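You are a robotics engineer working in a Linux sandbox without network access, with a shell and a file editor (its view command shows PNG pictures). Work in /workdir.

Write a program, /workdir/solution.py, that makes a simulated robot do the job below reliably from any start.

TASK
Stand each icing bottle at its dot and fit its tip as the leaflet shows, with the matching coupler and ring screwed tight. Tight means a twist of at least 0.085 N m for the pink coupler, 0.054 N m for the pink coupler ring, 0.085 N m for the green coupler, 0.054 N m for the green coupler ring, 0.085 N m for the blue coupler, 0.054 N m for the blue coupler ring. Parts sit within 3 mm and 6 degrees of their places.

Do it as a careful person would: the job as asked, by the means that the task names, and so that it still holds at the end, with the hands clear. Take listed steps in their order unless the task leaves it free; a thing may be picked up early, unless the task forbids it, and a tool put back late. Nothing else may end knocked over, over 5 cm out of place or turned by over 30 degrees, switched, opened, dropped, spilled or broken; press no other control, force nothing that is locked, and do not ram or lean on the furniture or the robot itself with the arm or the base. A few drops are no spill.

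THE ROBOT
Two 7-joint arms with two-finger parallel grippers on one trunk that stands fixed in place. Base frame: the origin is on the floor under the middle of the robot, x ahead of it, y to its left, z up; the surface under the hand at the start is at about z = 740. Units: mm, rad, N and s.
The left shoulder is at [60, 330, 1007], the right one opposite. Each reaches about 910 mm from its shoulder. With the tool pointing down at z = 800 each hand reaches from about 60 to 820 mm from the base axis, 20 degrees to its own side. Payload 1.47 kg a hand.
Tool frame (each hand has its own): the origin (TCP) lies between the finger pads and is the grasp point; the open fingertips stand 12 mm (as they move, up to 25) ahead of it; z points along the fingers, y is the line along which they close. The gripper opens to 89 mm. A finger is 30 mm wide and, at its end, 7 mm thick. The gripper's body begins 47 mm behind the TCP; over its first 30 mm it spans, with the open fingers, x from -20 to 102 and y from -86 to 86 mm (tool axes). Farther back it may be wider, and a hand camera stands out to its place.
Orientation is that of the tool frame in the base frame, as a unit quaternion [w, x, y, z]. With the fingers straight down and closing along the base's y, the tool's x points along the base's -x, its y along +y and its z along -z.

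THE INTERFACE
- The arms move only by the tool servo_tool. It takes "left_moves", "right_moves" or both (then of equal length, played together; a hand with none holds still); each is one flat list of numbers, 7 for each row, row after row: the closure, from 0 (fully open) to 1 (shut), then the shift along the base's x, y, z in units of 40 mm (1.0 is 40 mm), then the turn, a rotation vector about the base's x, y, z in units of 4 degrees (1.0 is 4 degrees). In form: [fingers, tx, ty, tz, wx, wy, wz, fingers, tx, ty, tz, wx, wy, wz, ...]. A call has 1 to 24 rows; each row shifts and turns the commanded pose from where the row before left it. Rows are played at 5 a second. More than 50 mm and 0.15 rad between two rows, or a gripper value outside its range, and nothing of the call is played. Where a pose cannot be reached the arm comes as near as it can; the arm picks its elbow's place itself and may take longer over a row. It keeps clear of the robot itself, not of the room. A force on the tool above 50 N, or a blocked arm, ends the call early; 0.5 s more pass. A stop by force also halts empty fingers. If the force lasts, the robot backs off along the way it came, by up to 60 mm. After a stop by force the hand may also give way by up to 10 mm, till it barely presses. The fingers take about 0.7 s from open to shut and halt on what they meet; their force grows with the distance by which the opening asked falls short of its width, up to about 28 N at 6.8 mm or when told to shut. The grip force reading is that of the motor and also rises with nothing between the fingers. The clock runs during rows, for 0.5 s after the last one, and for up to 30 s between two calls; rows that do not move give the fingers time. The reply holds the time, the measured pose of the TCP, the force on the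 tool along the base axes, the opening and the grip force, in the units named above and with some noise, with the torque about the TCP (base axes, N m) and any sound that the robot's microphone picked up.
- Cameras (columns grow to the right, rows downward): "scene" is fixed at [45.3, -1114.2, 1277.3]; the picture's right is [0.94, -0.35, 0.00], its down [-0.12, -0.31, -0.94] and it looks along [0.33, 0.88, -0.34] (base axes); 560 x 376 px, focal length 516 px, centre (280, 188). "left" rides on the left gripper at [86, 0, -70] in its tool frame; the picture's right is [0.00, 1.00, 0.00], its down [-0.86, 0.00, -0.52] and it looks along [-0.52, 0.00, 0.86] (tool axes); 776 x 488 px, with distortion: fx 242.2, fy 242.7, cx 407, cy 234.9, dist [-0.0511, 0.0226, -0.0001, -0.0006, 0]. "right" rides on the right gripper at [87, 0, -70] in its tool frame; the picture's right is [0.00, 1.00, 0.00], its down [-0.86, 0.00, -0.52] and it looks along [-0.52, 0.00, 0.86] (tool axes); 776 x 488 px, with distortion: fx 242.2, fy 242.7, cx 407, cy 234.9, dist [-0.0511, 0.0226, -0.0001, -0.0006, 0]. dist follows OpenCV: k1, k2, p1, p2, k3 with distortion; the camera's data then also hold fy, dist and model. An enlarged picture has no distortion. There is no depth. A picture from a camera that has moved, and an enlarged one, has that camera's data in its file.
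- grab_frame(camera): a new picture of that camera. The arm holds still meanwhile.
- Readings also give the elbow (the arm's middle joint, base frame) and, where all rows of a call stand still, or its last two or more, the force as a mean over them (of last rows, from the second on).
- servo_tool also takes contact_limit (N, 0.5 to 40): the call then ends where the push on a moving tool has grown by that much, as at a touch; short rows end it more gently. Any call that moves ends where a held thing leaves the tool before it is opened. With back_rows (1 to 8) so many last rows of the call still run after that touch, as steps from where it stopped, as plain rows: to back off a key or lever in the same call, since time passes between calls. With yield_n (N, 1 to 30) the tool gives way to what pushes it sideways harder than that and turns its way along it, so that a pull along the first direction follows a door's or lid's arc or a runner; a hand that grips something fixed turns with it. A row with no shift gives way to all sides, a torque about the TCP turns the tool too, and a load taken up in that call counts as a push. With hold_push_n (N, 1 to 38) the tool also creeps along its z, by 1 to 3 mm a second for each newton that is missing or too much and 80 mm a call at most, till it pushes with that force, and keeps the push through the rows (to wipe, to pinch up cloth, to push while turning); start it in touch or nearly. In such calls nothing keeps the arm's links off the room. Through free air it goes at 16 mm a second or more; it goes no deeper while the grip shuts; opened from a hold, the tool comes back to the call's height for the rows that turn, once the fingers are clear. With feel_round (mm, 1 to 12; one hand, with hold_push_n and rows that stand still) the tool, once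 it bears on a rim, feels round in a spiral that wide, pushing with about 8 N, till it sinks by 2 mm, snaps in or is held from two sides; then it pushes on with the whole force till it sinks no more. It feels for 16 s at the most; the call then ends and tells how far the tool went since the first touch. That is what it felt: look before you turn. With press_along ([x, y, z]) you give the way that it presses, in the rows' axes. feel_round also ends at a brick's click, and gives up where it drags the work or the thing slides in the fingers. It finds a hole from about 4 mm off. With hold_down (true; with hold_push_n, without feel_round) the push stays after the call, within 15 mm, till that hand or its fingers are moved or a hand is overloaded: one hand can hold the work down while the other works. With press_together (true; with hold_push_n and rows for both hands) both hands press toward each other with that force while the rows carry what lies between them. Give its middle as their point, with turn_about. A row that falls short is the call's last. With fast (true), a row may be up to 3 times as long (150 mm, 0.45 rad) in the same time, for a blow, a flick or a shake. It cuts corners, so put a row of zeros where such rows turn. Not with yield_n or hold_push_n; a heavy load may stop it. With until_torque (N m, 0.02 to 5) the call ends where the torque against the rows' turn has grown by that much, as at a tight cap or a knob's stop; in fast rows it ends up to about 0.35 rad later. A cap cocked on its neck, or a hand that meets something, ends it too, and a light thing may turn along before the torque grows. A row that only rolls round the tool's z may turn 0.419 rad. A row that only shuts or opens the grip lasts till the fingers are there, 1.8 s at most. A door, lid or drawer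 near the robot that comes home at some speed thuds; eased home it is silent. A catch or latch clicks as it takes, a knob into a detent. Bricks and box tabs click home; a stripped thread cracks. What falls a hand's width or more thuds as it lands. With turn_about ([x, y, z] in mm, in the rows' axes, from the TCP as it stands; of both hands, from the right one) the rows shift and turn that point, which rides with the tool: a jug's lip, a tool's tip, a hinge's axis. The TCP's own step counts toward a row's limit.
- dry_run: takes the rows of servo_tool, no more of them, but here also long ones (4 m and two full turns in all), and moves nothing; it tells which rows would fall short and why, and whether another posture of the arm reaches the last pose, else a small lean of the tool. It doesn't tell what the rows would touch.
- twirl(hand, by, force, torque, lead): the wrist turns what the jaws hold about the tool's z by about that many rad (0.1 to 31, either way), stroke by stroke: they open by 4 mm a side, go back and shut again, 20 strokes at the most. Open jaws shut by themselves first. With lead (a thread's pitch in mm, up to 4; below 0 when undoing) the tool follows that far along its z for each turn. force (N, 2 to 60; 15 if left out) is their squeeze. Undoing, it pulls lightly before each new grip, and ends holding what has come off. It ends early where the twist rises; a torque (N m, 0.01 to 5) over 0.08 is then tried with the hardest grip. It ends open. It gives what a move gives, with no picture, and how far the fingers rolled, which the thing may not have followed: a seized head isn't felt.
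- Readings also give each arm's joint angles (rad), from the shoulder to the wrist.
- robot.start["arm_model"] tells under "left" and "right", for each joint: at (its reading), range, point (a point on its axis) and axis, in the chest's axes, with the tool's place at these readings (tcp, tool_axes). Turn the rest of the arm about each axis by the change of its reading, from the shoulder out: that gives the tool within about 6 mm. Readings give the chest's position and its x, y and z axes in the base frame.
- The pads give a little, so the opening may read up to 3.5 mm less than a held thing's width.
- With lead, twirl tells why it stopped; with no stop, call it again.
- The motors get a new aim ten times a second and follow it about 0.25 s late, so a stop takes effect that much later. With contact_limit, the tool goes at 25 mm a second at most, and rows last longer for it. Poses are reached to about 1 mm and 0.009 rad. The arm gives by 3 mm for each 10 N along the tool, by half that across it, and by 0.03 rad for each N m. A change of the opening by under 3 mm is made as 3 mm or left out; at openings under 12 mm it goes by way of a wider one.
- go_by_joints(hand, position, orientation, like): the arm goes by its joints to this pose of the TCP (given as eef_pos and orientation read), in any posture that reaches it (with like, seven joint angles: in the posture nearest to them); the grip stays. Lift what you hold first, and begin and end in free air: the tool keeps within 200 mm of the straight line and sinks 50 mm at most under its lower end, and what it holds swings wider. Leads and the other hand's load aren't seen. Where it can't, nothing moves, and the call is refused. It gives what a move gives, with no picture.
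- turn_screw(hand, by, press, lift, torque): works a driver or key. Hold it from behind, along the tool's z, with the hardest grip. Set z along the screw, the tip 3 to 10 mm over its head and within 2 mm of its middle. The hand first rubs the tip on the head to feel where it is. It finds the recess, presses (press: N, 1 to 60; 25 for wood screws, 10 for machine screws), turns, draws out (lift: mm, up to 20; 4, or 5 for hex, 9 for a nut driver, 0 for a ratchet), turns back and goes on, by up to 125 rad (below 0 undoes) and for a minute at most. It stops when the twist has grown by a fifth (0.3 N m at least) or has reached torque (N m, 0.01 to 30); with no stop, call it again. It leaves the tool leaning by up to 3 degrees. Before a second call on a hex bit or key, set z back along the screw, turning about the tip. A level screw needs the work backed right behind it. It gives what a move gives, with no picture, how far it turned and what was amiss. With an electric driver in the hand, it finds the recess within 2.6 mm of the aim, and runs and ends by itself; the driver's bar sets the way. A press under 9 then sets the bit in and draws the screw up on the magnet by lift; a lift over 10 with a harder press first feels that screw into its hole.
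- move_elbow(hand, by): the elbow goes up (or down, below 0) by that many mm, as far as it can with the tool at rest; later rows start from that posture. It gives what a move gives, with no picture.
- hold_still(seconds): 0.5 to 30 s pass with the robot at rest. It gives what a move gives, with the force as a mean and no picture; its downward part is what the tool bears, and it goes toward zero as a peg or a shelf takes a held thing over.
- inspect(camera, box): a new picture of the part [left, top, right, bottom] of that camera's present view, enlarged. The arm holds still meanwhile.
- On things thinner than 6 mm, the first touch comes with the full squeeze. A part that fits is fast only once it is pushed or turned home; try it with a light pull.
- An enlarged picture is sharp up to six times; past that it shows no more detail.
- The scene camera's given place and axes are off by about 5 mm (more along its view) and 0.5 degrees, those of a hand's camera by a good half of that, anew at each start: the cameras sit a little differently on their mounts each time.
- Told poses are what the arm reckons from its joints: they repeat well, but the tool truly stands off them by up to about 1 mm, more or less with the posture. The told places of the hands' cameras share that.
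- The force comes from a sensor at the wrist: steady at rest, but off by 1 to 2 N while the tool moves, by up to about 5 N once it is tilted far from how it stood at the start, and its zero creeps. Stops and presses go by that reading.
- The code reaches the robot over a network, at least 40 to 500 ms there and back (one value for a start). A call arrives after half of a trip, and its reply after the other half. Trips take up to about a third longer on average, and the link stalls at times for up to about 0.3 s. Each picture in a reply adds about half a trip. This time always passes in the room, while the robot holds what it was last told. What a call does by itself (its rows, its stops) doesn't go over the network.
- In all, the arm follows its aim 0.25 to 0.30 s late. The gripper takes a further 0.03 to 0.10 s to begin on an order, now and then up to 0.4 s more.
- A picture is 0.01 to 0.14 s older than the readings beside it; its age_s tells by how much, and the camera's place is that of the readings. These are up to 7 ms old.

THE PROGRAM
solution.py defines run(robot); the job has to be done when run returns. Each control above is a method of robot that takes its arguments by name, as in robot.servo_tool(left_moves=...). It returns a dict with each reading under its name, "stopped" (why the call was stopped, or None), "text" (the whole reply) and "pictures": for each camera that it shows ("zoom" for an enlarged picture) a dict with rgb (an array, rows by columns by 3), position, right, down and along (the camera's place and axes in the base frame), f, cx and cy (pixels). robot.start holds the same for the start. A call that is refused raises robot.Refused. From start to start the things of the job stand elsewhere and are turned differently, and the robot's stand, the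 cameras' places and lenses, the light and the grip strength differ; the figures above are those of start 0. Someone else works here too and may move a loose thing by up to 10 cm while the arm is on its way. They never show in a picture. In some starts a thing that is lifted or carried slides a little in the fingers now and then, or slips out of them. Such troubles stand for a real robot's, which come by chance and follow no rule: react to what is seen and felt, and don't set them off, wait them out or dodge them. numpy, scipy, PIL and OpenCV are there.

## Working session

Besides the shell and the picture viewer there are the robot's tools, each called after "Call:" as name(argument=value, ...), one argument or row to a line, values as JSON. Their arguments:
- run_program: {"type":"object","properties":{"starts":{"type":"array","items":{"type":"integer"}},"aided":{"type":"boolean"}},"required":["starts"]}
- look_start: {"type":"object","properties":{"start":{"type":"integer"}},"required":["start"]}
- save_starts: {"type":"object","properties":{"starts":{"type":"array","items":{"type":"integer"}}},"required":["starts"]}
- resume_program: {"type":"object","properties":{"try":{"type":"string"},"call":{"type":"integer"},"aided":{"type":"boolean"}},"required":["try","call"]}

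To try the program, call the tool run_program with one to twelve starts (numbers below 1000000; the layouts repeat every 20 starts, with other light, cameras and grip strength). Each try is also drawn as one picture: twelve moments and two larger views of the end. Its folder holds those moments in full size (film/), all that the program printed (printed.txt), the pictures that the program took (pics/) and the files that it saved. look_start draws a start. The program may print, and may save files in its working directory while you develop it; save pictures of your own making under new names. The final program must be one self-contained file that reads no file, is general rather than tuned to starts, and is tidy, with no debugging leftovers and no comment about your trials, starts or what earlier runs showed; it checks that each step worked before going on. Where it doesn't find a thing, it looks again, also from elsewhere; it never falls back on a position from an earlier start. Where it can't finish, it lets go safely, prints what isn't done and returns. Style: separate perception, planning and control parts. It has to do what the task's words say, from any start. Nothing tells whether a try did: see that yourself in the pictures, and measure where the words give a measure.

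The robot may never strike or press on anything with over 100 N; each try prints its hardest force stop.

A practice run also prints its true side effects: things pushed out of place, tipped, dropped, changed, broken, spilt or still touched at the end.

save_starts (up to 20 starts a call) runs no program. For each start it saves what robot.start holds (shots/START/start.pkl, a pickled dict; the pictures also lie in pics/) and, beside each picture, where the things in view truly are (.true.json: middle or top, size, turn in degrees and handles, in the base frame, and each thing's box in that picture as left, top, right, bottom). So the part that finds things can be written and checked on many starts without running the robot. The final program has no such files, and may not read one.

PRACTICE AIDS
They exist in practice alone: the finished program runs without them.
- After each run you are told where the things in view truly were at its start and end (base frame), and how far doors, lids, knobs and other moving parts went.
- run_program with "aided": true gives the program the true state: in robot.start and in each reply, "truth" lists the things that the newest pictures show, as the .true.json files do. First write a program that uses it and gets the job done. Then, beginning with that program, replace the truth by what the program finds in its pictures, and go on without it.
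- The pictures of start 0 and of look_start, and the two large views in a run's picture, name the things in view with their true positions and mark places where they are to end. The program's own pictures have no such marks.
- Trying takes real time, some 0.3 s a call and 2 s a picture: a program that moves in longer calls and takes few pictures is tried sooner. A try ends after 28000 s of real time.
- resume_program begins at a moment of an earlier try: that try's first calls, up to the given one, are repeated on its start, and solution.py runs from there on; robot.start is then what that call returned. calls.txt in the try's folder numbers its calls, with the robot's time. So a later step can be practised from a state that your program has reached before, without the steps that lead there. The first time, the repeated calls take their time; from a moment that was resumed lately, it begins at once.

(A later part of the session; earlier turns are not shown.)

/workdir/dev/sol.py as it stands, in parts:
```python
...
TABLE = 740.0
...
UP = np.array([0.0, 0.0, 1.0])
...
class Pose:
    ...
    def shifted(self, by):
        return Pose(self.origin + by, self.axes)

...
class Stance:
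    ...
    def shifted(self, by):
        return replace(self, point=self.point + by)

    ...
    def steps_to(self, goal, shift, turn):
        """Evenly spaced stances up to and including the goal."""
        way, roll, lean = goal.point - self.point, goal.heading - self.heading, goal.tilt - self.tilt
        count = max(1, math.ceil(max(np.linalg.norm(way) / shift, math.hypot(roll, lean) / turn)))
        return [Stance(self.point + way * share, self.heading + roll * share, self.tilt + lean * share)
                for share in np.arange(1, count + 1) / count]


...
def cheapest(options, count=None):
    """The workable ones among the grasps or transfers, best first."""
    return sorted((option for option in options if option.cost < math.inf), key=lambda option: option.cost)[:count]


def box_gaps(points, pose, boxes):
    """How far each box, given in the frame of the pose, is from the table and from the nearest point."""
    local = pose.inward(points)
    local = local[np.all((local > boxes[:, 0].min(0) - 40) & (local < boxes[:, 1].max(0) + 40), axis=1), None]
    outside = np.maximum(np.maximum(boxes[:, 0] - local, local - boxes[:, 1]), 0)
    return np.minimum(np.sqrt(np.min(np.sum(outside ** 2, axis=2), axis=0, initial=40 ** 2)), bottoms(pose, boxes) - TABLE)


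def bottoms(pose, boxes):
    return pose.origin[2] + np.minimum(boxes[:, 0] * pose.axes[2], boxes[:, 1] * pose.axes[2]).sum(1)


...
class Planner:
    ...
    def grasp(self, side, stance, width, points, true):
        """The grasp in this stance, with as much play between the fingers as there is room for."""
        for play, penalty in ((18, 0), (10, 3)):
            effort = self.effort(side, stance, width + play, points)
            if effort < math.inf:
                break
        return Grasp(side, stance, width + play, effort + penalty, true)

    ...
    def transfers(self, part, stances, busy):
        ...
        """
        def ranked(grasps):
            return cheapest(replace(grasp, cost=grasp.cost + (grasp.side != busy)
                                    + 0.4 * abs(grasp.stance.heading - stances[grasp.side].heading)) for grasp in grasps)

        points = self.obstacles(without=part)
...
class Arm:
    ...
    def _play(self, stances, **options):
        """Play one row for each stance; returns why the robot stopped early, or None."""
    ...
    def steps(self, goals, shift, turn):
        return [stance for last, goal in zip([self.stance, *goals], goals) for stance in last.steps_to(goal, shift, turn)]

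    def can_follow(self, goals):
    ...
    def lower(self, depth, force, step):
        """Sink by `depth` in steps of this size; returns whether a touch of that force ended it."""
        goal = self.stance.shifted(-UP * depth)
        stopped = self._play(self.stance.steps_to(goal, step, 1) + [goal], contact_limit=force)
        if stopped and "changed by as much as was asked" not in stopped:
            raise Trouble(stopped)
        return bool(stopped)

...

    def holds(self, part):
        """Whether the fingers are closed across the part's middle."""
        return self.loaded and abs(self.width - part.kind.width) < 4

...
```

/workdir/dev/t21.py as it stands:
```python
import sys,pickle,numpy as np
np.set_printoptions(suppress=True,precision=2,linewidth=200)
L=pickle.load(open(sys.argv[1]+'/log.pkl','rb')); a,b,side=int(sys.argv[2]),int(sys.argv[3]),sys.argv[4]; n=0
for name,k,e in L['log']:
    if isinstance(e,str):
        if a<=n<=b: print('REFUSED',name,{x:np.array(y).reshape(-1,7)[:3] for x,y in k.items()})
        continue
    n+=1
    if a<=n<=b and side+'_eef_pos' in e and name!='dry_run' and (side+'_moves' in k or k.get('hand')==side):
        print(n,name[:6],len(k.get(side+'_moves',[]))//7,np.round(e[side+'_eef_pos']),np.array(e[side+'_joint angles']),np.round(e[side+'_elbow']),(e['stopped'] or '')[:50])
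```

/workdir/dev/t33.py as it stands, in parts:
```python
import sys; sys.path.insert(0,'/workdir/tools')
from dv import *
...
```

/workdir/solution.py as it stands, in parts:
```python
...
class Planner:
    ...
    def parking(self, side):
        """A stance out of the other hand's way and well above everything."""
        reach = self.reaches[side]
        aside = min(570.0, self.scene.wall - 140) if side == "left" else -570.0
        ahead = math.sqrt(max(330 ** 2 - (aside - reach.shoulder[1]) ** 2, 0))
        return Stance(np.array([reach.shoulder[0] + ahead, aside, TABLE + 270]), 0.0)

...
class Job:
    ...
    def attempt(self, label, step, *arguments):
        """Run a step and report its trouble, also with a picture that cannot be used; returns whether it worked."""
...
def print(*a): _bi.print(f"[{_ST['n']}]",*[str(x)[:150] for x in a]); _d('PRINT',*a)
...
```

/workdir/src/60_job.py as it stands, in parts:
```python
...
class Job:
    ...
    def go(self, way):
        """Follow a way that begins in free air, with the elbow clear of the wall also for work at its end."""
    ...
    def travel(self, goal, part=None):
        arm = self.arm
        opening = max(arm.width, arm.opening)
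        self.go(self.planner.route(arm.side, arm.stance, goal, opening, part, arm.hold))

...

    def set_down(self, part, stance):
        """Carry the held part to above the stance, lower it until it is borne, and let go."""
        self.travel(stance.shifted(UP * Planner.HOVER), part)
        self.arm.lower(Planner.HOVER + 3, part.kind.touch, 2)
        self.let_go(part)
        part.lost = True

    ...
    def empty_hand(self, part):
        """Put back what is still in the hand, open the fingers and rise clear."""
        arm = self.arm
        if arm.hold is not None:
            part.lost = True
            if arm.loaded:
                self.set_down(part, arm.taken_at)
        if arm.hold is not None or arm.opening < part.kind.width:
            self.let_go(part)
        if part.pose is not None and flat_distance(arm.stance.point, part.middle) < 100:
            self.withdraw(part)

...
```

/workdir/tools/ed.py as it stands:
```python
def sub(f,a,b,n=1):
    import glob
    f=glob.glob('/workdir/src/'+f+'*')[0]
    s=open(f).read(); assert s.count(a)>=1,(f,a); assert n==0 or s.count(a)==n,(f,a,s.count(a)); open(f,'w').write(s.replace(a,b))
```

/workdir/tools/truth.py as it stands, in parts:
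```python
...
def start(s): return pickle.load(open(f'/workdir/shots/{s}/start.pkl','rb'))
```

```bash
cd /workdir; cat > /tmp/e4.py <<'E'
import sys; sys.path.insert(0,'/workdir/tools')
from ed import sub
sub('50','''    def holds(self, part):''','''    def regrip(self):
        """Let shutting fingers come to rest; returns whether they have met anything."""
        self._play([self.stance] * 4)
        return self.loaded

    def holds(self, part):''')
sub('60','''    def set_down(self, part, stance):
        """Carry the held part to above the stance, lower it until it is borne, and let go."""
        self.travel(stance.shifted(UP * Planner.HOVER), part)
        self.arm.lower(Planner.HOVER + 3, part.kind.touch, 2)
''','''    def set_down(self, part, stance):
        """Carry the held part to above the stance, lower it until it is borne, and let go."""
        height = Planner.HOVER + part.solid.height / 2   # it may have slid down between the fingers
        self.travel(stance.shifted(UP * height), part)
        self.arm.lower(height + 3, part.kind.touch, 2)
''')
sub('60','''            if arm.loaded:
                self.set_down(part, arm.taken_at)''','''            if arm.regrip():
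                self.set_down(part, arm.taken_at)''')
sub('50','''        return [stance for last, goal in zip([self.stance, *goals], goals) for stance in last.steps_to(goal, shift, turn)]
''','''        legs = zip([self.stance, *goals], goals)
        return [stance for start, goal in legs for stance in start.steps_to(goal, shift, turn)]
''')
sub('40','''    return np.minimum(np.sqrt(np.min(np.sum(outside ** 2, axis=2), axis=0, initial=40 ** 2)), bottoms(pose, boxes) - TABLE)
''','''    nearest = np.sqrt(np.min(np.sum(outside ** 2, axis=2), axis=0, initial=40 ** 2))
    return np.minimum(nearest, bottoms(pose, boxes) - TABLE)
''')
sub('40','''        def ranked(grasps):
            return cheapest(replace(grasp, cost=grasp.cost + (grasp.side != busy)
                                    + 0.4 * abs(grasp.stance.heading - stances[grasp.side].heading)) for grasp in grasps)
''','''        def detour(grasp):
            return (grasp.side != busy) + 0.4 * abs(grasp.stance.heading - stances[grasp.side].heading)

        def ranked(grasps):
            return cheapest(replace(grasp, cost=grasp.cost + detour(grasp)) for grasp in grasps)
''')
E
python /tmp/e4.py; awk 'length>120{print FILENAME": "FNR": "length}' src/*.py; cat dev/drop.py; cat tools/build.py
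```

```text
# ---- development drop hook: lets some parts fall on purpose ----
Job.ATTEMPTS=10
_tr=Job.travel; _DR={}
_PLAN=dict(bottle=3,coupler=2,tip=0,ring=0); _MODES=[0,2]; _STOP="tip"
def _travel(s,goal,part=None):
    if 'rng' not in _DR:
        r=_DR['rng']=np.random.default_rng(int(abs(s.arms['left'].robot.start['left_eef_pos'][0]*1000+s.arms['right'].robot.start['right_eef_pos'][1]*77)))
        _DR['todo']={(st,COLOURS[i]) for st in LEAFLET_STEPS for i in r.permutation(3)[:_PLAN[st]]}
    r=_DR['rng']
    if part is not None and (part.step,part.colour) in _DR['todo']:
        _DR['todo'].remove((part.step,part.colour)); arm=s.arm; P=s.planner; pts=P.obstacles(without=part)
        mode=r.choice(_MODES)
        if mode==1:
            way=P.route(arm.side,arm.stance,goal,arm.width,part,arm.hold); s.go(way[:1])
            st=arm.steps(way[1:-1],36,0.13); k=r.integers(0,max(len(st)-2,1))
            if k: arm._play(st[:k])
            arm.opening=part.kind.width+8; arm._play(st[k:k+4])
        else:
            for _ in range(500):
                if mode==0 or _>400: place=part.middle+(goal.point-part.middle)*r.uniform(0,.6)+r.normal(0,30,3)
                else: place=s.scene.stand_pose.outward([r.uniform(-130,130),r.choice([-1,1])*(50+r.uniform(20,40)+(25 if part.step=='bottle' else 0)),0])
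                place[2]=TABLE+r.uniform(60,90)+(35 if part.step=='bottle' else 0)
                g=Stance(place,arm.reach.outward(place)+r.uniform(-2,2),r.choice([-.75,.8,1.1,1.3]))
                if s.scene.on_stand(place,15) or P.effort(arm.side,g,part.kind.width+14,pts)>30 or min(flat_distance(place,o.middle) for o in s.scene.placed(part))<50: continue
                try: _tr(s,g,part); break
                except Trouble as e:
                    if 'no clear' not in str(e): raise
            arm.set_opening(part.kind.width+14)
        arm._play([arm.stance]*3); arm.set_opening(0)
        raise Trouble(f'DEV DROP {mode}')
    return _tr(s,goal,part)
Job.travel=_travel
_np=Job.next_part
def _next(s):
    p=_np(s)
    return None if p and p.step==_STOP else p
Job.next_part=_next
import sys,glob
def build(extra=(),out='/workdir/solution.py'):
    s=''.join(open(f).read() for f in sorted(glob.glob('/workdir/src/*.py'))).rstrip()+'\n'
    for f in extra: s+='\n\n'+open(f).read()
    open(out,'w').write(s)
if __name__=='__main__': build(sys.argv[1:])
```

```bash
cd /workdir; cat > /tmp/e5.py <<'E'
import sys; sys.path.insert(0,'/workdir/tools')
from ed import sub
sub('60','''    def use(self, side):
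        if side != self.arm.side:
            self.travel(self.planner.parking(self.arm.side))
''','''    def park(self):
        self.travel(self.planner.parking(self.arm.side))

    def use(self, side):
        if side != self.arm.side:
            self.park()
''')
sub('60','''            self.attempt("stand", self.check_stand)


def run(robot):''','''            self.attempt("stand", self.check_stand)
        self.attempt("parking", self.park)


def run(robot):''')
E
python /tmp/e5.py; python tools/build.py; python - <<'E'
import ast,re,collections
src=open('/workdir/solution.py').read(); t=ast.parse(src)
defs=[n.name for n in ast.walk(t) if isinstance(n,(ast.FunctionDef,ast.ClassDef))]
names=[x.id for n in ast.walk(t) if isinstance(n,ast.Assign) for tg in n.targets for x in ast.walk(tg) if isinstance(x,ast.Name)]
attrs=[x.attr for n in ast.walk(t) if isinstance(n,ast.Assign) for tg in n.targets for x in ast.walk(tg) if isinstance(x,ast.Attribute)]
for d in sorted(set(defs+names+attrs)):
    if len(re.findall(r'\b'+d+r'\b',src))<2 and not d.startswith('__'): print('unused',d)
for f in ast.walk(t):
    if isinstance(f,ast.FunctionDef):
        loads={x.id for x in ast.walk(f) if isinstance(x,ast.Name) and isinstance(x.ctx,ast.Load)}
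        st={x.id for x in ast.walk(f) if isinstance(x,ast.Name) and isinstance(x.ctx,ast.Store)}|{a.arg for a in f.args.args}
        u=st-loads-{'_','self','cls'}
        if u: print(f.name,u)
print(len(src.split('\n')), re.findall(r'\n{4,}(.*)',src))
E
python -m pyflakes solution.py 2>&1 | head -3; python -m pycodestyle --max-line-length=120 solution.py 2>&1 | head
```

```text
edges {'eye'}
faces {'eye', 'up'}
2033 []
python3.13: No module named pyflakes
python3.13: No module named pycodestyle
```

```bash
cd /workdir; rm -rf src_v3; cp -r src src_v3
python tools/build.py dev/rec.py; python -c "import solution"
```

```text
(no output)
```

Call:
run_program(
  starts=[551,552,553,554,555,556,557,558,559,560,561,562],
  aided=true,
)

```text
start 551: the program ran to its end; ended at 785 s after 343 calls; force stops 0; side effects: none; picture: runs/032_start551/film.png
truly, at the start (base frame, mm): icing bottle stand middle [443.0, -61.0, 758.0], turned 14.0 degrees; pink icing bottle middle [528.0, 238.0, 787.0], turned 132.0 degrees; gold star tip middle [552.0, -381.0, 757.0], turned 162.0 degrees; green icing bottle middle [406.0, 406.0, 787.0], turned 109.0 degrees; copper leaf tip middle [545.0, -210.0, 757.0], turned -58.0 degrees; blue icing bottle middle [559.0, 119.0, 787.0], turned 114.0 degrees; steel round tip middle [574.0, -290.0, 757.0], turned 127.0 degrees; pink coupler middle [359.0, 103.0, 757.0], turned 65.0 degrees; pink coupler ring middle [301.0, -302.0, 746.0], turned 55.0 degrees; green coupler middle [434.0, 60.0, 757.0], turned 161.0 degrees; green coupler ring middle [345.0, -411.0, 746.0], turned -28.0 degrees; blue coupler middle [316.0, 250.0, 757.0], turned -155.0 degrees; blue coupler ring middle [304.0, -185.0, 746.0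], turned -4.0 degrees; icing bottle leaflet middle [767.0, -88.0, 873.0], turned -91.0 degrees
truly, at the end (base frame, mm): icing bottle stand middle [443.0, -61.0, 758.0], turned 14.0 degrees; pink icing bottle middle [358.0, -72.0, 793.0], turned 105.0 degrees; gold star tip middle [358.0, -73.0, 870.0], turned 164.0 degrees; green icing bottle middle [440.0, -51.0, 793.0], turned 104.0 degrees; copper leaf tip middle [440.0, -51.0, 870.0], turned -53.0 degrees; blue icing bottle middle [523.0, -30.0, 793.0], turned 104.0 degrees; steel round tip middle [523.0, -30.0, 870.0], turned 140.0 degrees; pink coupler middle [358.0, -72.0, 846.0], turned 65.0 degrees; pink coupler ring middle [358.0, -72.0, 852.0], turned 75.0 degrees; green coupler middle [440.0, -51.0, 846.0], turned 136.0 degrees; green coupler ring middle [440.0, -51.0, 852.0], turned 23.0 degrees; blue coupler middle [523.0, -30.0, 846.0], turned -161.0 degrees; blue coupler ring middle [523.0, -30.0, 852.0], turned 0.0 degrees; letter a type middle [382.0, -785.0, 749.0], turned -5.0 degrees; letter o type middle [452.0, -775.0, 749.0], turned -70.0 degrees
[343] All three bottles are fitted.
calls 343 time 785

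start 552: the program ran to its end; ended at 949 s after 331 calls; force stops 0; side effects: none; picture: runs/032_start552/film.png
truly, at the start (base frame, mm): icing bottle stand middle [561.0, 18.0, 758.0], turned -34.0 degrees; pink icing bottle middle [759.0, 234.0, 787.0], turned -2.0 degrees; gold star tip middle [610.0, -244.0, 757.0], turned -75.0 degrees; green icing bottle middle [678.0, 402.0, 787.0], turned 149.0 degrees; copper leaf tip middle [664.0, -188.0, 757.0], turned -49.0 degrees; blue icing bottle middle [684.0, 194.0, 787.0], turned 91.0 degrees; steel round tip middle [628.0, -304.0, 757.0], turned 119.0 degrees; pink coupler middle [567.0, 271.0, 757.0], turned -39.0 degrees; pink coupler ring middle [438.0, -246.0, 746.0], turned -8.0 degrees; green coupler middle [487.0, 371.0, 757.0], turned -176.0 degrees; green coupler ring middle [573.0, -346.0, 746.0], turned 1.0 degrees; blue coupler middle [561.0, 367.0, 757.0], turned -10.0 degrees; blue coupler ring middle [503.0, -152.0, 746.0], turned -80.0 degrees
truly, at the end (base frame, mm): icing bottle stand middle [561.0, 18.0, 758.0], turned -34.0 degrees; pink icing bottle middle [496.0, 74.0, 793.0], turned -34.0 degrees; green icing bottle middle [566.0, 26.0, 793.0], turned 144.0 degrees; blue icing bottle middle [636.0, -21.0, 793.0], turned 55.0 degrees; steel round tip middle [636.0, -21.0, 870.0], turned 117.0 degrees; green coupler middle [566.0, 26.0, 846.0], turned 176.0 degrees; green coupler ring middle [566.0, 26.0, 852.0], turned 5.0 degrees; blue coupler middle [636.0, -21.0, 846.0], turned 44.0 degrees; blue coupler ring middle [636.0, -21.0, 852.0], turned -72.0 degrees; letter a type middle [482.0, -635.0, 749.0], turned -5.0 degrees
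[331] All three bottles are fitted.
calls 331 time 949

start 553: the program ran to its end; ended at 954 s after 417 calls; force stops 0; side effects: none; picture: runs/032_start553/film.png
truly, at the start (base frame, mm): icing bottle stand middle [433.0, 51.0, 758.0], turned 52.0 degrees; pink icing bottle middle [683.0, 371.0, 787.0], turned -77.0 degrees; gold star tip middle [554.0, -288.0, 757.0], turned 174.0 degrees; green icing bottle middle [514.0, 471.0, 787.0], turned -169.0 degrees; copper leaf tip middle [677.0, -188.0, 757.0], turned 179.0 degrees; blue icing bottle middle [600.0, 324.0, 787.0], turned -164.0 degrees; steel round tip middle [647.0, -133.0, 757.0], turned 30.0 degrees; pink coupler middle [508.0, 297.0, 757.0], turned -165.0 degrees; pink coupler ring middle [379.0, -231.0, 746.0], turned 21.0 degrees; green coupler middle [356.0, 283.0, 757.0], turned -54.0 degrees; green coupler ring middle [467.0, -203.0, 746.0], turned -134.0 degrees; blue coupler middle [428.0, 501.0, 757.0], turned 42.0 degrees; blue coupler ring middle [413.0, -127.0, 746.0], turned -1.0 degrees; icing bottle leaflet middle [801.0, 106.0, 873.0], turned -97.0 degrees
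truly, at the end (base frame, mm): icing bottle stand middle [433.0, 51.0, 758.0], turned 52.0 degrees; pink icing bottle middle [372.0, -10.0, 793.0], turned -128.0 degrees; gold star tip middle [372.0, -10.0, 870.0], turned -177.0 degrees; green icing bottle middle [425.0, 57.0, 793.0], turned -131.0 degrees; copper leaf tip middle [425.0, 57.0, 870.0], turned -148.0 degrees; blue icing bottle middle [478.0, 124.0, 793.0], turned -130.0 degrees; steel round tip middle [478.0, 124.0, 870.0], turned 27.0 degrees; pink coupler middle [372.0, -10.0, 846.0], turned -163.0 degrees; pink coupler ring middle [372.0, -10.0, 852.0], turned 21.0 degrees; green coupler middle [425.0, 57.0, 846.0], turned -54.0 degrees; green coupler ring middle [425.0, 57.0, 852.0], turned -137.0 degrees; blue coupler middle [478.0, 124.0, 846.0], turned 84.0 degrees; blue coupler ring middle [478.0, 124.0, 852.0], turned 1.0 degrees; letter a type middle [382.0, -635.0, 749.0], turned -5.0 degrees; letter o type middle [452.0, -625.0, 749.0], turned -70.0 degrees; cookie stamp holder middle [487.0, -875.0, 754.0], turned -90.0 degrees
[158] blue coupler: stopped in row 14 (left hand): the held thing left the tool; the commanded pose is now the measured one
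[417] All three bottles are fitted.
calls 417 time 954

start 554: the program ran to its end; ended at 862 s after 348 calls; force stops 0; side effects: none; picture: runs/032_start554/film.png
truly, at the start (base frame, mm): icing bottle stand middle [501.0, -118.0, 758.0], turned 18.0 degrees; pink icing bottle middle [689.0, 100.0, 787.0], turned 44.0 degrees; gold star tip middle [606.0, -505.0, 757.0], turned 146.0 degrees; green icing bottle middle [564.0, 150.0, 787.0], turned -18.0 degrees; copper leaf tip middle [608.0, -302.0, 757.0], turned -23.0 degrees; blue icing bottle middle [580.0, 72.0, 787.0], turned 150.0 degrees; steel round tip middle [603.0, -362.0, 757.0], turned -32.0 degrees; pink coupler middle [466.0, 66.0, 757.0], turned -154.0 degrees; pink coupler ring middle [535.0, -398.0, 746.0], turned 63.0 degrees; green coupler middle [389.0, 74.0, 757.0], turned -20.0 degrees; green coupler ring middle [376.0, -494.0, 746.0], turned -87.0 degrees; blue coupler middle [426.0, 215.0, 757.0], turned -94.0 degrees; blue coupler ring middle [492.0, -271.0, 746.0], turned -65.0 degrees; icing bottle leaflet middle [758.0, -216.0, 873.0], turned -90.0 degrees
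truly, at the end (base frame, mm): icing bottle stand middle [501.0, -118.0, 758.0], turned 18.0 degrees; pink icing bottle middle [417.0, -134.0, 793.0], turned 17.0 degrees; gold star tip middle [417.0, -134.0, 870.0], turned 149.0 degrees; green icing bottle middle [498.0, -109.0, 793.0], turned -74.0 degrees; copper leaf tip middle [498.0, -109.0, 870.0], turned 21.0 degrees; blue icing bottle middle [578.0, -83.0, 793.0], turned -162.0 degrees; steel round tip middle [579.0, -83.0, 870.0], turned -20.0 degrees; pink coupler middle [417.0, -134.0, 846.0], turned -160.0 degrees; pink coupler ring middle [417.0, -134.0, 852.0], turned 70.0 degrees; green coupler middle [498.0, -109.0, 846.0], turned -15.0 degrees; green coupler ring middle [498.0, -109.0, 852.0], turned -78.0 degrees; blue coupler middle [578.0, -83.0, 846.0], turned -61.0 degrees; blue coupler ring middle [578.0, -83.0, 852.0], turned -64.0 degrees; letter a type middle [382.0, -835.0, 749.0], turned -5.0 degrees; letter o type middle [452.0, -825.0, 749.0], turned -70.0 degrees
[208] copper tip: stopped in row 9 (right hand): the held thing left the tool; the commanded pose is now the measured one
[348] All three bottles are fitted.
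calls 348 time 862

start 555: the program ran to its end; ended at 900 s after 407 calls; force stops 0; side effects: none; picture: runs/032_start555/film.png
truly, at the start (base frame, mm): icing bottle stand middle [516.0, 70.0, 758.0], turned -90.0 degrees; pink icing bottle middle [596.0, 366.0, 787.0], turned 46.0 degrees; gold star tip middle [420.0, -351.0, 757.0], turned 5.0 degrees; green icing bottle middle [459.0, 502.0, 787.0], turned 121.0 degrees; copper leaf tip middle [457.0, -174.0, 757.0], turned -115.0 degrees; blue icing bottle middle [555.0, 245.0, 787.0], turned 156.0 degrees; steel round tip middle [535.0, -88.0, 757.0], turned 84.0 degrees; pink coupler middle [341.0, 171.0, 757.0], turned -135.0 degrees; pink coupler ring middle [307.0, -173.0, 746.0], turned 158.0 degrees; green coupler middle [366.0, 273.0, 757.0], turned -64.0 degrees; green coupler ring middle [522.0, -165.0, 746.0], turned -5.0 degrees; blue coupler middle [451.0, 376.0, 757.0], turned -66.0 degrees; blue coupler ring middle [359.0, -47.0, 746.0], turned 83.0 degrees; icing bottle leaflet middle [766.0, -16.0, 873.0], turned -81.0 degrees
truly, at the end (base frame, mm): icing bottle stand middle [516.0, 70.0, 758.0], turned -90.0 degrees; pink icing bottle middle [526.0, 155.0, 793.0], turned 87.0 degrees; gold star tip middle [526.0, 156.0, 870.0], turned 6.0 degrees; green icing bottle middle [525.0, 70.0, 793.0], turned 178.0 degrees; copper leaf tip middle [526.0, 70.0, 870.0], turned -83.0 degrees; blue icing bottle middle [525.0, -15.0, 793.0], turned 177.0 degrees; steel round tip middle [525.0, -15.0, 870.0], turned 74.0 degrees; pink coupler middle [526.0, 155.0, 846.0], turned -144.0 degrees; pink coupler ring middle [526.0, 155.0, 852.0], turned 154.0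 degrees; green coupler middle [525.0, 70.0, 846.0], turned -56.0 degrees; green coupler ring middle [525.0, 70.0, 852.0], turned 13.0 degrees; blue coupler middle [525.0, -15.0, 846.0], turned -70.0 degrees; blue coupler ring middle [525.0, -15.0, 852.0], turned 56.0 degrees; letter a type middle [382.0, -635.0, 749.0], turned -5.0 degrees; letter o type middle [452.0, -625.0, 749.0], turned -70.0 degrees; cookie stamp holder middle [487.0, -875.0, 754.0], turned -90.0 degrees
[87] blue bottle: stopped in row 7 (left hand): the held thing left the tool; the commanded pose is now the measured one
[407] All three bottles are fitted.
calls 407 time 900

start 556: the program ran to its end; ended at 888 s after 390 calls; force stops 0; side effects: none; picture: runs/032_start556/film.png
truly, at the start (base frame, mm): icing bottle stand middle [550.0, 27.0, 758.0], turned -14.0 degrees; pink icing bottle middle [676.0, 338.0, 787.0], turned -104.0 degrees; gold star tip middle [722.0, -372.0, 757.0], turned 23.0 degrees; green icing bottle middle [718.0, 420.0, 787.0], turned 165.0 degrees; copper leaf tip middle [578.0, -140.0, 757.0], turned 7.0 degrees; blue icing bottle middle [592.0, 230.0, 787.0], turned -178.0 degrees; steel round tip middle [637.0, -168.0, 757.0], turned -148.0 degrees; pink coupler middle [510.0, 262.0, 757.0], turned -104.0 degrees; pink coupler ring middle [527.0, -228.0, 746.0], turned 77.0 degrees; green coupler middle [605.0, 320.0, 757.0], turned 64.0 degrees; green coupler ring middle [616.0, -271.0, 746.0], turned 117.0 degrees; blue coupler middle [415.0, 340.0, 757.0], turned 37.0 degrees; blue coupler ring middle [564.0, -87.0, 746.0], turned -8.0 degrees
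truly, at the end (base frame, mm): icing bottle stand middle [550.0, 27.0, 758.0], turned -14.0 degrees; pink icing bottle middle [470.0, 58.0, 793.0], turned -107.0 degrees; gold star tip middle [470.0, 59.0, 870.0], turned 24.0 degrees; blue icing bottle middle [635.0, 16.0, 793.0], turned 163.0 degrees; steel round tip middle [635.0, 16.0, 870.0], turned -151.0 degrees; pink coupler middle [470.0, 58.0, 846.0], turned -117.0 degrees; pink coupler ring middle [470.0, 58.0, 852.0], turned 78.0 degrees; blue coupler middle [635.0, 16.0, 846.0], turned 34.0 degrees; blue coupler ring middle [635.0, 16.0, 852.0], turned -6.0 degrees; letter a type middle [482.0, -685.0, 749.0], turned -5.0 degrees
[124] green coupler: stopped in row 8 (left hand): the held thing left the tool; the commanded pose is now the measured one
[390] All three bottles are fitted.
calls 390 time 888

start 557: the program ran to its end; ended at 788 s after 322 calls; force stops 0; side effects: none; picture: runs/032_start557/film.png
truly, at the start (base frame, mm): icing bottle stand middle [497.0, -135.0, 758.0], turned -90.0 degrees; pink icing bottle middle [690.0, 70.0, 787.0], turned -116.0 degrees; gold star tip middle [545.0, -509.0, 757.0], turned -3.0 degrees; green icing bottle middle [543.0, 149.0, 787.0], turned 10.0 degrees; copper leaf tip middle [490.0, -332.0, 757.0], turned 25.0 degrees; blue icing bottle middle [452.0, 80.0, 787.0], turned -90.0 degrees; steel round tip middle [567.0, -400.0, 757.0], turned 113.0 degrees; pink coupler middle [336.0, -68.0, 757.0], turned 95.0 degrees; pink coupler ring middle [383.0, -262.0, 746.0], turned 14.0 degrees; green coupler middle [309.0, 139.0, 757.0], turned 117.0 degrees; green coupler ring middle [417.0, -411.0, 746.0], turned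 -24.0 degrees; blue coupler middle [299.0, 242.0, 757.0], turned 155.0 degrees; blue coupler ring middle [324.0, -235.0, 746.0], turned -115.0 degrees; icing bottle leaflet middle [721.0, -205.0, 873.0], turned -83.0 degrees
truly, at the end (base frame, mm): icing bottle stand middle [497.0, -135.0, 758.0], turned -90.0 degrees; pink icing bottle middle [507.0, -50.0, 793.0], turned 178.0 degrees; gold star tip middle [507.0, -50.0, 870.0], turned -13.0 degrees; green icing bottle middle [507.0, -134.0, 793.0], turned -90.0 degrees; copper leaf tip middle [506.0, -134.0, 870.0], turned 40.0 degrees; blue icing bottle middle [507.0, -220.0, 793.0], turned -2.0 degrees; steel round tip middle [507.0, -220.0, 870.0], turned 120.0 degrees; pink coupler middle [507.0, -50.0, 846.0], turned 82.0 degrees; pink coupler ring middle [507.0, -50.0, 852.0], turned 17.0 degrees; green coupler middle [507.0, -134.0, 846.0], turned 124.0 degrees; green coupler ring middle [507.0, -134.0, 852.0], turned -15.0 degrees; blue coupler middle [507.0, -220.0, 846.0], turned 160.0 degrees; blue coupler ring middle [507.0, -220.0, 852.0], turned -122.0 degrees; letter a type middle [382.0, -835.0, 749.0], turned -5.0 degrees; letter o type middle [452.0, -825.0, 749.0], turned -70.0 degrees
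[322] All three bottles are fitted.
calls 322 time 788

start 558: the program ran to its end; ended at 892 s after 337 calls; force stops 0; side effects: none; picture: runs/032_start558/film.png
truly, at the start (base frame, mm): icing bottle stand middle [497.0, -83.0, 758.0], turned -90.0 degrees; pink icing bottle middle [620.0, 224.0, 787.0], turned 77.0 degrees; gold star tip middle [550.0, -452.0, 757.0], turned 56.0 degrees; green icing bottle middle [688.0, 324.0, 787.0], turned -48.0 degrees; copper leaf tip middle [611.0, -197.0, 757.0], turned -58.0 degrees; blue icing bottle middle [632.0, 75.0, 787.0], turned -78.0 degrees; steel round tip middle [638.0, -394.0, 757.0], turned 100.0 degrees; pink coupler middle [395.0, -5.0, 757.0], turned -94.0 degrees; pink coupler ring middle [560.0, -269.0, 746.0], turned 6.0 degrees; green coupler middle [498.0, 98.0, 757.0], turned 71.0 degrees; green coupler ring middle [508.0, -358.0, 746.0], turned -127.0 degrees; blue coupler middle [503.0, 207.0, 757.0], turned 180.0 degrees; blue coupler ring middle [413.0, -183.0, 746.0], turned 171.0 degrees
truly, at the end (base frame, mm): icing bottle stand middle [497.0, -83.0, 758.0], turned -90.0 degrees; pink icing bottle middle [508.0, 2.0, 793.0], turned -1.0 degrees; gold star tip middle [507.0, 2.0, 870.0], turned 67.0 degrees; green icing bottle middle [507.0, -83.0, 793.0], turned -3.0 degrees; copper leaf tip middle [507.0, -84.0, 870.0], turned -45.0 degrees; blue icing bottle middle [506.0, -169.0, 793.0], turned -92.0 degrees; steel round tip middle [506.0, -169.0, 870.0], turned 95.0 degrees; pink coupler middle [508.0, 2.0, 846.0], turned -86.0 degrees; pink coupler ring middle [508.0, 2.0, 852.0], turned 5.0 degrees; green coupler middle [507.0, -83.0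, 846.0], turned 56.0 degrees; green coupler ring middle [507.0, -83.0, 852.0], turned -127.0 degrees; blue coupler middle [506.0, -169.0, 846.0], turned 130.0 degrees; blue coupler ring middle [506.0, -169.0, 852.0], turned -164.0 degrees; letter a type middle [432.0, -785.0, 749.0], turned -5.0 degrees; letter o type middle [502.0, -775.0, 749.0], turned -70.0 degrees
[337] All three bottles are fitted.
calls 337 time 892

start 559: the program ran to its end; ended at 750 s after 325 calls; force stops 0; side effects: none; picture: runs/032_start559/film.png
truly, at the start (base frame, mm): icing bottle stand middle [591.0, 60.0, 758.0], turned 97.0 degrees; pink icing bottle middle [591.0, 345.0, 787.0], turned -84.0 degrees; gold star tip middle [613.0, -190.0, 757.0], turned -89.0 degrees; green icing bottle middle [589.0, 533.0, 787.0], turned 179.0 degrees; copper leaf tip middle [693.0, -67.0, 757.0], turned 86.0 degrees; blue icing bottle middle [594.0, 247.0, 787.0], turned -31.0 degrees; steel round tip middle [718.0, -161.0, 757.0], turned 45.0 degrees; pink coupler middle [463.0, 260.0, 757.0], turned -26.0 degrees; pink coupler ring middle [484.0, -176.0, 746.0], turned -24.0 degrees; green coupler middle [427.0, 383.0, 757.0], turned 84.0 degrees; green coupler ring middle [620.0, -255.0, 746.0], turned 164.0 degrees; blue coupler middle [501.0, 468.0, 757.0], turned -48.0 degrees; blue coupler ring middle [398.0, -5.0, 746.0], turned -126.0 degrees
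truly, at the end (base frame, mm): icing bottle stand middle [591.0, 60.0, 758.0], turned 97.0 degrees; pink icing bottle middle [592.0, -26.0, 793.0], turned -83.0 degrees; gold star tip middle [592.0, -26.0, 870.0], turned -90.0 degrees; green icing bottle middle [582.0, 59.0, 793.0], turned -173.0 degrees; copper leaf tip middle [582.0, 59.0, 870.0], turned 113.0 degrees; blue icing bottle middle [570.0, 144.0, 793.0], turned 7.0 degrees; steel round tip middle [571.0, 144.0, 870.0], turned 59.0 degrees; pink coupler middle [592.0, -26.0, 846.0], turned -36.0 degrees; pink coupler ring middle [592.0, -26.0, 852.0], turned -30.0 degrees; green coupler middle [582.0, 59.0, 846.0], turned 101.0 degrees; green coupler ring middle [582.0, 59.0, 852.0], turned -168.0 degrees; blue coupler middle [570.0, 144.0, 846.0], turned -40.0 degrees; blue coupler ring middle [570.0, 144.0, 852.0], turned -145.0 degrees; letter a type middle [482.0, -635.0, 749.0], turned -5.0 degrees; letter o type middle [552.0, -625.0, 749.0], turned -70.0 degrees
[325] All three bottles are fitted.
calls 325 time 750

start 560: the program ran to its end; ended at 779 s after 334 calls; force stops 0; side effects: none; picture: runs/032_start560/film.png
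truly, at the start (base frame, mm): icing bottle stand middle [465.0, 36.0, 758.0], turned -171.0 degrees; pink icing bottle middle [444.0, 271.0, 787.0], turned 48.0 degrees; gold star tip middle [539.0, -212.0, 757.0], turned 66.0 degrees; green icing bottle middle [502.0, 526.0, 787.0], turned 127.0 degrees; copper leaf tip middle [574.0, -85.0, 757.0], turned 49.0 degrees; blue icing bottle middle [583.0, 301.0, 787.0], turned 54.0 degrees; steel round tip middle [665.0, -212.0, 757.0], turned -40.0 degrees; pink coupler middle [471.0, 351.0, 757.0], turned -120.0 degrees; pink coupler ring middle [504.0, -145.0, 746.0], turned -36.0 degrees; green coupler middle [400.0, 350.0, 757.0], turned 53.0 degrees; green coupler ring middle [481.0, -365.0, 746.0], turned -165.0 degrees; blue coupler middle [306.0, 414.0, 757.0], turned 109.0 degrees; blue coupler ring middle [394.0, -121.0, 746.0], turned -103.0 degrees
truly, at the end (base frame, mm): icing bottle stand middle [465.0, 36.0, 758.0], turned -171.0 degrees; pink icing bottle middle [550.0, 39.0, 793.0], turned 98.0 degrees; gold star tip middle [550.0, 39.0, 870.0], turned 92.0 degrees; green icing bottle middle [466.0, 26.0, 793.0], turned -172.0 degrees; copper leaf tip middle [465.0, 26.0, 870.0], turned 37.0 degrees; blue icing bottle middle [382.0, 13.0, 793.0], turned 97.0 degrees; steel round tip middle [382.0, 13.0, 870.0], turned -34.0 degrees; pink coupler middle [550.0, 39.0, 846.0], turned -124.0 degrees; pink coupler ring middle [550.0, 39.0, 852.0], turned -38.0 degrees; green coupler middle [466.0, 26.0, 846.0], turned 57.0 degrees; green coupler ring middle [466.0, 26.0, 852.0], turned -165.0 degrees; blue coupler middle [382.0, 13.0, 846.0], turned 148.0 degrees; blue coupler ring middle [382.0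, 13.0, 852.0], turned -104.0 degrees; letter a type middle [382.0, -635.0, 749.0], turned -5.0 degrees; letter o type middle [452.0, -625.0, 749.0], turned -70.0 degrees; cookie stamp holder middle [487.0, -875.0, 754.0], turned -90.0 degrees
[334] All three bottles are fitted.
calls 334 time 779

start 561: the program ran to its end; ended at 929 s after 325 calls; force stops 0; side effects: none; picture: runs/032_start561/film.png
truly, at the start (base frame, mm): icing bottle stand middle [470.0, -122.0, 758.0], turned -9.0 degrees; pink icing bottle middle [423.0, 32.0, 787.0], turned -74.0 degrees; gold star tip middle [588.0, -405.0, 757.0], turned -41.0 degrees; green icing bottle middle [536.0, 312.0, 787.0], turned -3.0 degrees; copper leaf tip middle [497.0, -296.0, 757.0], turned -55.0 degrees; blue icing bottle middle [559.0, 50.0, 787.0], turned -115.0 degrees; steel round tip middle [444.0, -229.0, 757.0], turned 73.0 degrees; pink coupler middle [309.0, 100.0, 757.0], turned 111.0 degrees; pink coupler ring middle [445.0, -421.0, 746.0], turned -121.0 degrees; green coupler middle [501.0, 164.0, 757.0], turned -52.0 degrees; green coupler ring middle [300.0, -487.0, 746.0], turned -92.0 degrees; blue coupler middle [321.0, 271.0, 757.0], turned -85.0 degrees; blue coupler ring middle [313.0, -252.0, 746.0], turned 138.0 degrees; icing bottle leaflet middle [761.0, -41.0, 873.0], turned -80.0 degrees
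truly, at the end (base frame, mm): icing bottle stand middle [470.0, -122.0, 758.0], turned -9.0 degrees; pink icing bottle middle [388.0, -100.0, 793.0], turned -100.0 degrees; gold star tip middle [388.0, -100.0, 870.0], turned -42.0 degrees; green icing bottle middle [472.0, -113.0, 793.0], turned -10.0 degrees; copper leaf tip middle [472.0, -113.0, 870.0], turned -49.0 degrees; blue icing bottle middle [556.0, -126.0, 793.0], turned -100.0 degrees; steel round tip middle [556.0, -125.0, 870.0], turned 95.0 degrees; pink coupler middle [388.0, -100.0, 846.0], turned 116.0 degrees; pink coupler ring middle [388.0, -100.0, 852.0], turned -117.0 degrees; green coupler middle [472.0, -113.0, 846.0], turned -59.0 degrees; green coupler ring middle [472.0, -113.0, 852.0], turned -92.0 degrees; blue coupler middle [556.0, -126.0, 846.0], turned -86.0 degrees; blue coupler ring middle [556.0, -126.0, 852.0], turned 144.0 degrees; letter a type middle [382.0, -785.0, 749.0], turned -5.0 degrees; letter o type middle [452.0, -775.0, 749.0], turned -70.0 degrees
[325] All three bottles are fitted.
calls 325 time 928

start 562: the program ran to its end; ended at 1732 s after 761 calls; force stops 0; side effects: none; picture: runs/032_start562/film.png
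truly, at the start (base frame, mm): icing bottle stand middle [658.0, -124.0, 758.0], turned 86.0 degrees; pink icing bottle middle [820.0, 121.0, 787.0], turned -137.0 degrees; gold star tip middle [604.0, -521.0, 757.0], turned 136.0 degrees; green icing bottle middle [783.0, 218.0, 787.0], turned 26.0 degrees; copper leaf tip middle [705.0, -338.0, 757.0], turned -114.0 degrees; blue icing bottle middle [704.0, 97.0, 787.0], turned 33.0 degrees; steel round tip middle [646.0, -465.0, 757.0], turned -16.0 degrees; pink coupler middle [533.0, -40.0, 757.0], turned -149.0 degrees; pink coupler ring middle [516.0, -268.0, 746.0], turned 119.0 degrees; green coupler middle [452.0, 80.0, 757.0], turned 84.0 degrees; green coupler ring middle [583.0, -426.0, 746.0], turned -105.0 degrees; blue coupler middle [618.0, 104.0, 757.0], turned 159.0 degrees; blue coupler ring middle [633.0, -310.0, 746.0], turned 174.0 degrees
truly, at the end (base frame, mm): icing bottle stand middle [658.0, -124.0, 758.0], turned 86.0 degrees; pink icing bottle middle [642.0, -208.0, 793.0], turned -97.0 degrees; gold star tip middle [642.0, -208.0, 870.0], turned 145.0 degrees; green icing bottle middle [792.0, 211.0, 787.0], turned 24.0 degrees; copper leaf tip middle [705.0, -338.0, 757.0], turned -114.0 degrees; blue icing bottle middle [655.0, -39.0, 793.0], turned 85.0 degrees; steel round tip middle [655.0, -39.0, 870.0], turned -5.0 degrees; pink coupler middle [642.0, -208.0, 846.0], turned -156.0 degrees; pink coupler ring middle [642.0, -208.0, 852.0], turned 122.0 degrees; green coupler middle [452.0, 80.0, 757.0], turned 84.0 degrees; green coupler ring middle [583.0, -426.0, 746.0], turned -105.0 degrees; blue coupler middle [655.0, -39.0, 846.0], turned 150.0 degrees; blue coupler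 ring middle [655.0, -39.0, 852.0], turned -167.0 degrees; letter a type middle [532.0, -835.0, 749.0], turned -5.0 degrees
[68] green bottle: stopped in row 5 (left hand): the held thing left the tool; the commanded pose is now the measured one
[113] green bottle: it is not to be seen
[162] green bottle: it is not to be seen
[207] green bottle: it is not to be seen
[253] green bottle: it is not to be seen
[300] green bottle: it is not to be seen
[349] green bottle: it is not to be seen
[399] green bottle: it is not to be seen
[442] green bottle: it is not to be seen
[489] green bottle: it is not to be seen
[532] green bottle: it is not to be seen
[576] green bottle: it is not to be seen
[761] Not done: green bottle, green coupler, copper tip, green ring
calls 761 time 1732
```

```bash
cd /workdir; grep -n -m1 survey runs/032_start562/detail.txt | cut -c1-250; awk '/choose green bottle/{f=1} f' runs/032_start562/detail.txt | head -32 | cut -c1-200; python dev/t21.py runs/032_start562 68 112 left | cut -c1-120 | head -24; cat dev/show.py
```

```text
4:[28 49s] survey wall 480.0 pink bottle:0 green bottle:1 blue bottle:0 pink coupler:0 green coupler:0 blue coupler:0 gold tip:2 copper tip:0 steel tip:0 pink ring:1 green ring:1 blue ring:1 cpu 11.7
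[56 105s] choose green bottle left [779.7 215.8 809.2] h25 t30 o62 true=True -> [ 648.3 -119.8  815.2] h-94 t30 home=True c18.5 cpu 0.0
[59 109s] match_near green bottle pic 18 e0.66 p0.93 s0.96 moved [-0.3 -0.3 -0.2] [ 0.6 -0.  -1. ] err [-0.9  0.4 -0.5] tilt 0
[60 109s] choose green bottle left [779.3 215.8 809.2] h26 t30 o62 true=True -> [ 648.3 -119.8  815.2] h-94 t30 home=True c18.3 cpu 0.0
[67 122s] match_gripped green bottle pic 19 e0.58 p0.68 s0.85 moved [ 0.1 -0.1  0.1] [-0.1  0.   0.1] err [-0.7  0.2 -0.4] tilt 0
[68 125s] STOP servo_tool stopped in row 5 (left hand): the held thing left the tool; the commanded pose is now the measured one
[68 125s] PRINT green bottle: stopped in row 5 (left hand): the held thing left the tool; the commanded pose is now the measured one
[76 136s] match_seated pink bottle pic 22 e0.75 p0.97 s0.76 moved [-0.1  2.   1. ] [-0.  -0.   0.2] err [-0.4  1.5  1. ] tilt 0
[77 136s] match_seated green bottle pic 23 e0.11 p0.52 s0.86 moved [ -0.   -2.4 -11.5] [ 0.   0.  -0.3] err [-318.2  173.9  -18.5] tilt 0
[77 136s] check_stand pink bottle green bottle cpu 0.4
[86 157s] tuck left [ 228.2  195.9 1212.9] [-2.2 -0.7  2.   1.4  0.6  1.5 -2. ] [-2.2 -0.7  2.   1.4  0.6  1.4 -2. ]
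[113 215s] PRINT green bottle: it is not to be seen
[116 220s] match_seated pink bottle pic 42 e0.69 p0.92 s0.82 moved [1.6 0.8 0.6] [-0.  -0.  -0.1] err [1.  0.7 0.6] tilt 0
[117 220s] match_seated green bottle pic 43 e0.23 p0.69 s0.82 moved [0.2 2.4 3.4] [0. 0. 0.] err [-76.9 357.9  -3. ] tilt 0
[117 220s] check_stand pink bottle green bottle cpu 0.3
[146 291s] tuck left [  35.9  261.9 1296.2] [-0.7 -0.3  0.8  2.2  0.3  1.2 -2.6] [-0.8 -0.4  0.9  2.2  0.3  1.2 -2.6]
[149 296s] tuck left [ 119.8  315.8 1298. ] [-0.6  0.1  1.1  2.1 -0.1  1.  -1.4] [-0.7  0.1  1.1  2.1 -0.1  1.  -1.4]
[152 300s] tuck left [ 117.   310.9 1298. ] [-0.3  0.   0.8  2.1 -0.   1.  -1.4] [-0.2  0.   0.7  2.1 -0.   1.  -1.4]
[162 318s] PRINT green bottle: it is not to be seen
[167 327s] match_seated pink bottle pic 64 e0.76 p0.97 s0.75 moved [-0.3  1.9  1.1] [0.  0.  0.2] err [-0.6  1.4  1.1] tilt 0
[168 327s] match_seated green bottle pic 65 e0.11 p0.59 s0.78 moved [-0.  -1.  -3.6] [0.  0.  0.6] err [-318.4  175.    -9. ] tilt 0
[168 327s] check_stand pink bottle green bottle cpu 0.5
[169 330s] tuck left [ 219.1  244.  1244. ] [ 0.4  0.5  0.3  1.4 -0.1  1.3  1.4] [ 0.4  0.5  0.3  1.4 -0.1  1.3  1.4]
[177 346s] tuck left [ 253.1  309.1 1233. ] [ 0.1  0.5  0.1  1.6 -0.1  1.   0. ] [ 0.1  0.5  0.1  1.6 -0.1  1.   0. ]
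[193 378s] tuck right [ -98.1 -387.1 1253. ] [ 0.1 -0.7 -0.7  2.4 -0.5  1.4 -0.4] [ 0.2 -0.7 -0.7  2.4 -0.5  1.4 -0.3]
[207 408s] PRINT green bottle: it is not to be seen
[210 412s] match_seated pink bottle pic 84 e0.69 p0.92 s0.82 moved [1.4 0.8 0.4] [ 0. -0. -0.] err [0.8 0.7 0.4] tilt 0
[211 412s] match_seated green bottle pic 85 e0.25 p0.70 s0.82 moved [0.3 2.6 2. ] [-0.   0.   0.2] err [-76.2 358.1  -7. ] tilt 0
[211 412s] check_stand pink bottle green bottle cpu 0.3
[253 515s] PRINT green bottle: it is not to be seen
[258 524s] match_seated pink bottle pic 107 e0.75 p0.97 s0.72 moved [-0.1  1.9  1.3] [0.  0.  0.3] err [-0.4  1.4  1.3] tilt 0
[259 524s] match_seated green bottle pic 108 e0.12 p0.55 s0.80 moved [ 0.  -1.7 -9.2] [-0.  -0.  -0.1] err [-317.6  175.6  -15.5] tilt 0
[259 524s] check_stand pink bottle green bottle cpu 0.5
68 servo_ 24 [780. 216. 940.] [-2.19 -1.03  1.96  1.34  0.78  0.86  0.32] [ 251.  145. 1140.] stopped in row 5 (left han
69 servo_ 4 [780. 216. 940.] [-2.19 -1.03  1.96  1.34  0.78  0.86  0.32] [ 251.  145. 1140.] 
70 servo_ 1 [780. 216. 940.] [-2.19 -1.03  1.96  1.34  0.78  0.86  0.32] [ 251.  145. 1140.] 
71 servo_ 4 [ 779.  216. 1006.] [-2.21 -0.97  1.9   1.23  0.73  1.    0.34] [ 250.  158. 1157.] 
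72 servo_ 12 [537. -33. 965.] [-1.75 -0.73  2.03  1.41  0.65  1.4   0.15] [ 143.  129. 1211.] 
74 servo_ 9 [538. -33. 965.] [-1.7  -0.8   1.92  1.41  0.75  1.45  0.89] [ 138.  115. 1198.] 
78 servo_ 11 [653. 239. 960.] [-2.24 -0.72  2.05  1.43  0.64  1.38 -0.37] [ 228.  194. 1211.] 
80 servo_ 15 [653. 238. 989.] [-2.18 -0.87  1.78  1.34  0.84  1.55  1.15] [ 234.  170. 1188.] 
82 servo_ 17 [651. 233. 840.] [-2.24 -0.84  2.15  1.59  0.76  1.14 -0.44] [ 243.  172. 1181.] 
84 servo_ 17 [653. 238. 990.] [-2.4  -0.57  2.31  1.38  0.41  1.37 -1.84] [ 225.  232. 1235.] 
86 go_by_ 0 [653. 238. 990.] [-2.24 -0.72  2.    1.36  0.65  1.45 -1.97] [ 228.  196. 1213.] 
87 servo_ 9 [ 460.  231. 1000.] [-0.92 -0.45  1.01  2.16  0.39  1.26 -2.69] [  34.  223. 1283.] 
89 servo_ 8 [479. 130. 929.] [-1.26 -0.52  1.55  2.09  0.58  1.14 -1.85] [  67.  178. 1263.] 
91 servo_ 12 [449. 250. 899.] [-1.26 -0.76  1.31  2.35  0.81  1.18 -1.1 ] [  51.  131. 1228.] 
93 servo_ 9 [479. 200. 989.] [-1.38 -0.91  1.24  2.04  0.85  1.52 -0.2 ] [  66.  104. 1201.] 
95 servo_ 11 [459. 300. 939.] [-1.54 -1.13  1.2   2.25  1.01  1.55  0.61] [ 101.   72. 1150.] 
97 servo_ 8 [429. 221. 899.] [-1.35 -1.35  1.23  2.34  1.18  1.64  1.46] [  46.   44. 1089.] 
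99 servo_ 18 [ 390.  341. 1009.] [-1.19 -0.86  0.84  2.34  0.61  1.49 -0.62] [  23.  130. 1224.] 
import sys; sys.path.insert(0,'/workdir/tools')
from dv import *
"""show.py dir scale cols pics... : pictures with the episode's result laid over"""
R=Run(sys.argv[1]); ims=[]
for i in map(int,sys.argv[4:]):
    es=[e for e in R.episodes if e['pic']==abs(i)]
    v=R.view(abs(i))
    im=overlay(v,[(SOL[e['part']],Pose(*e['result'])) for e in es[-1:] if i>0],boxes=True)
    cv2.putText(im,str(abs(i)),(5,25),0,.8,(255,0,0),2); ims.append(im)
mont(ims,'/workdir/view/a.png',int(sys.argv[3]),float(sys.argv[2]))
```

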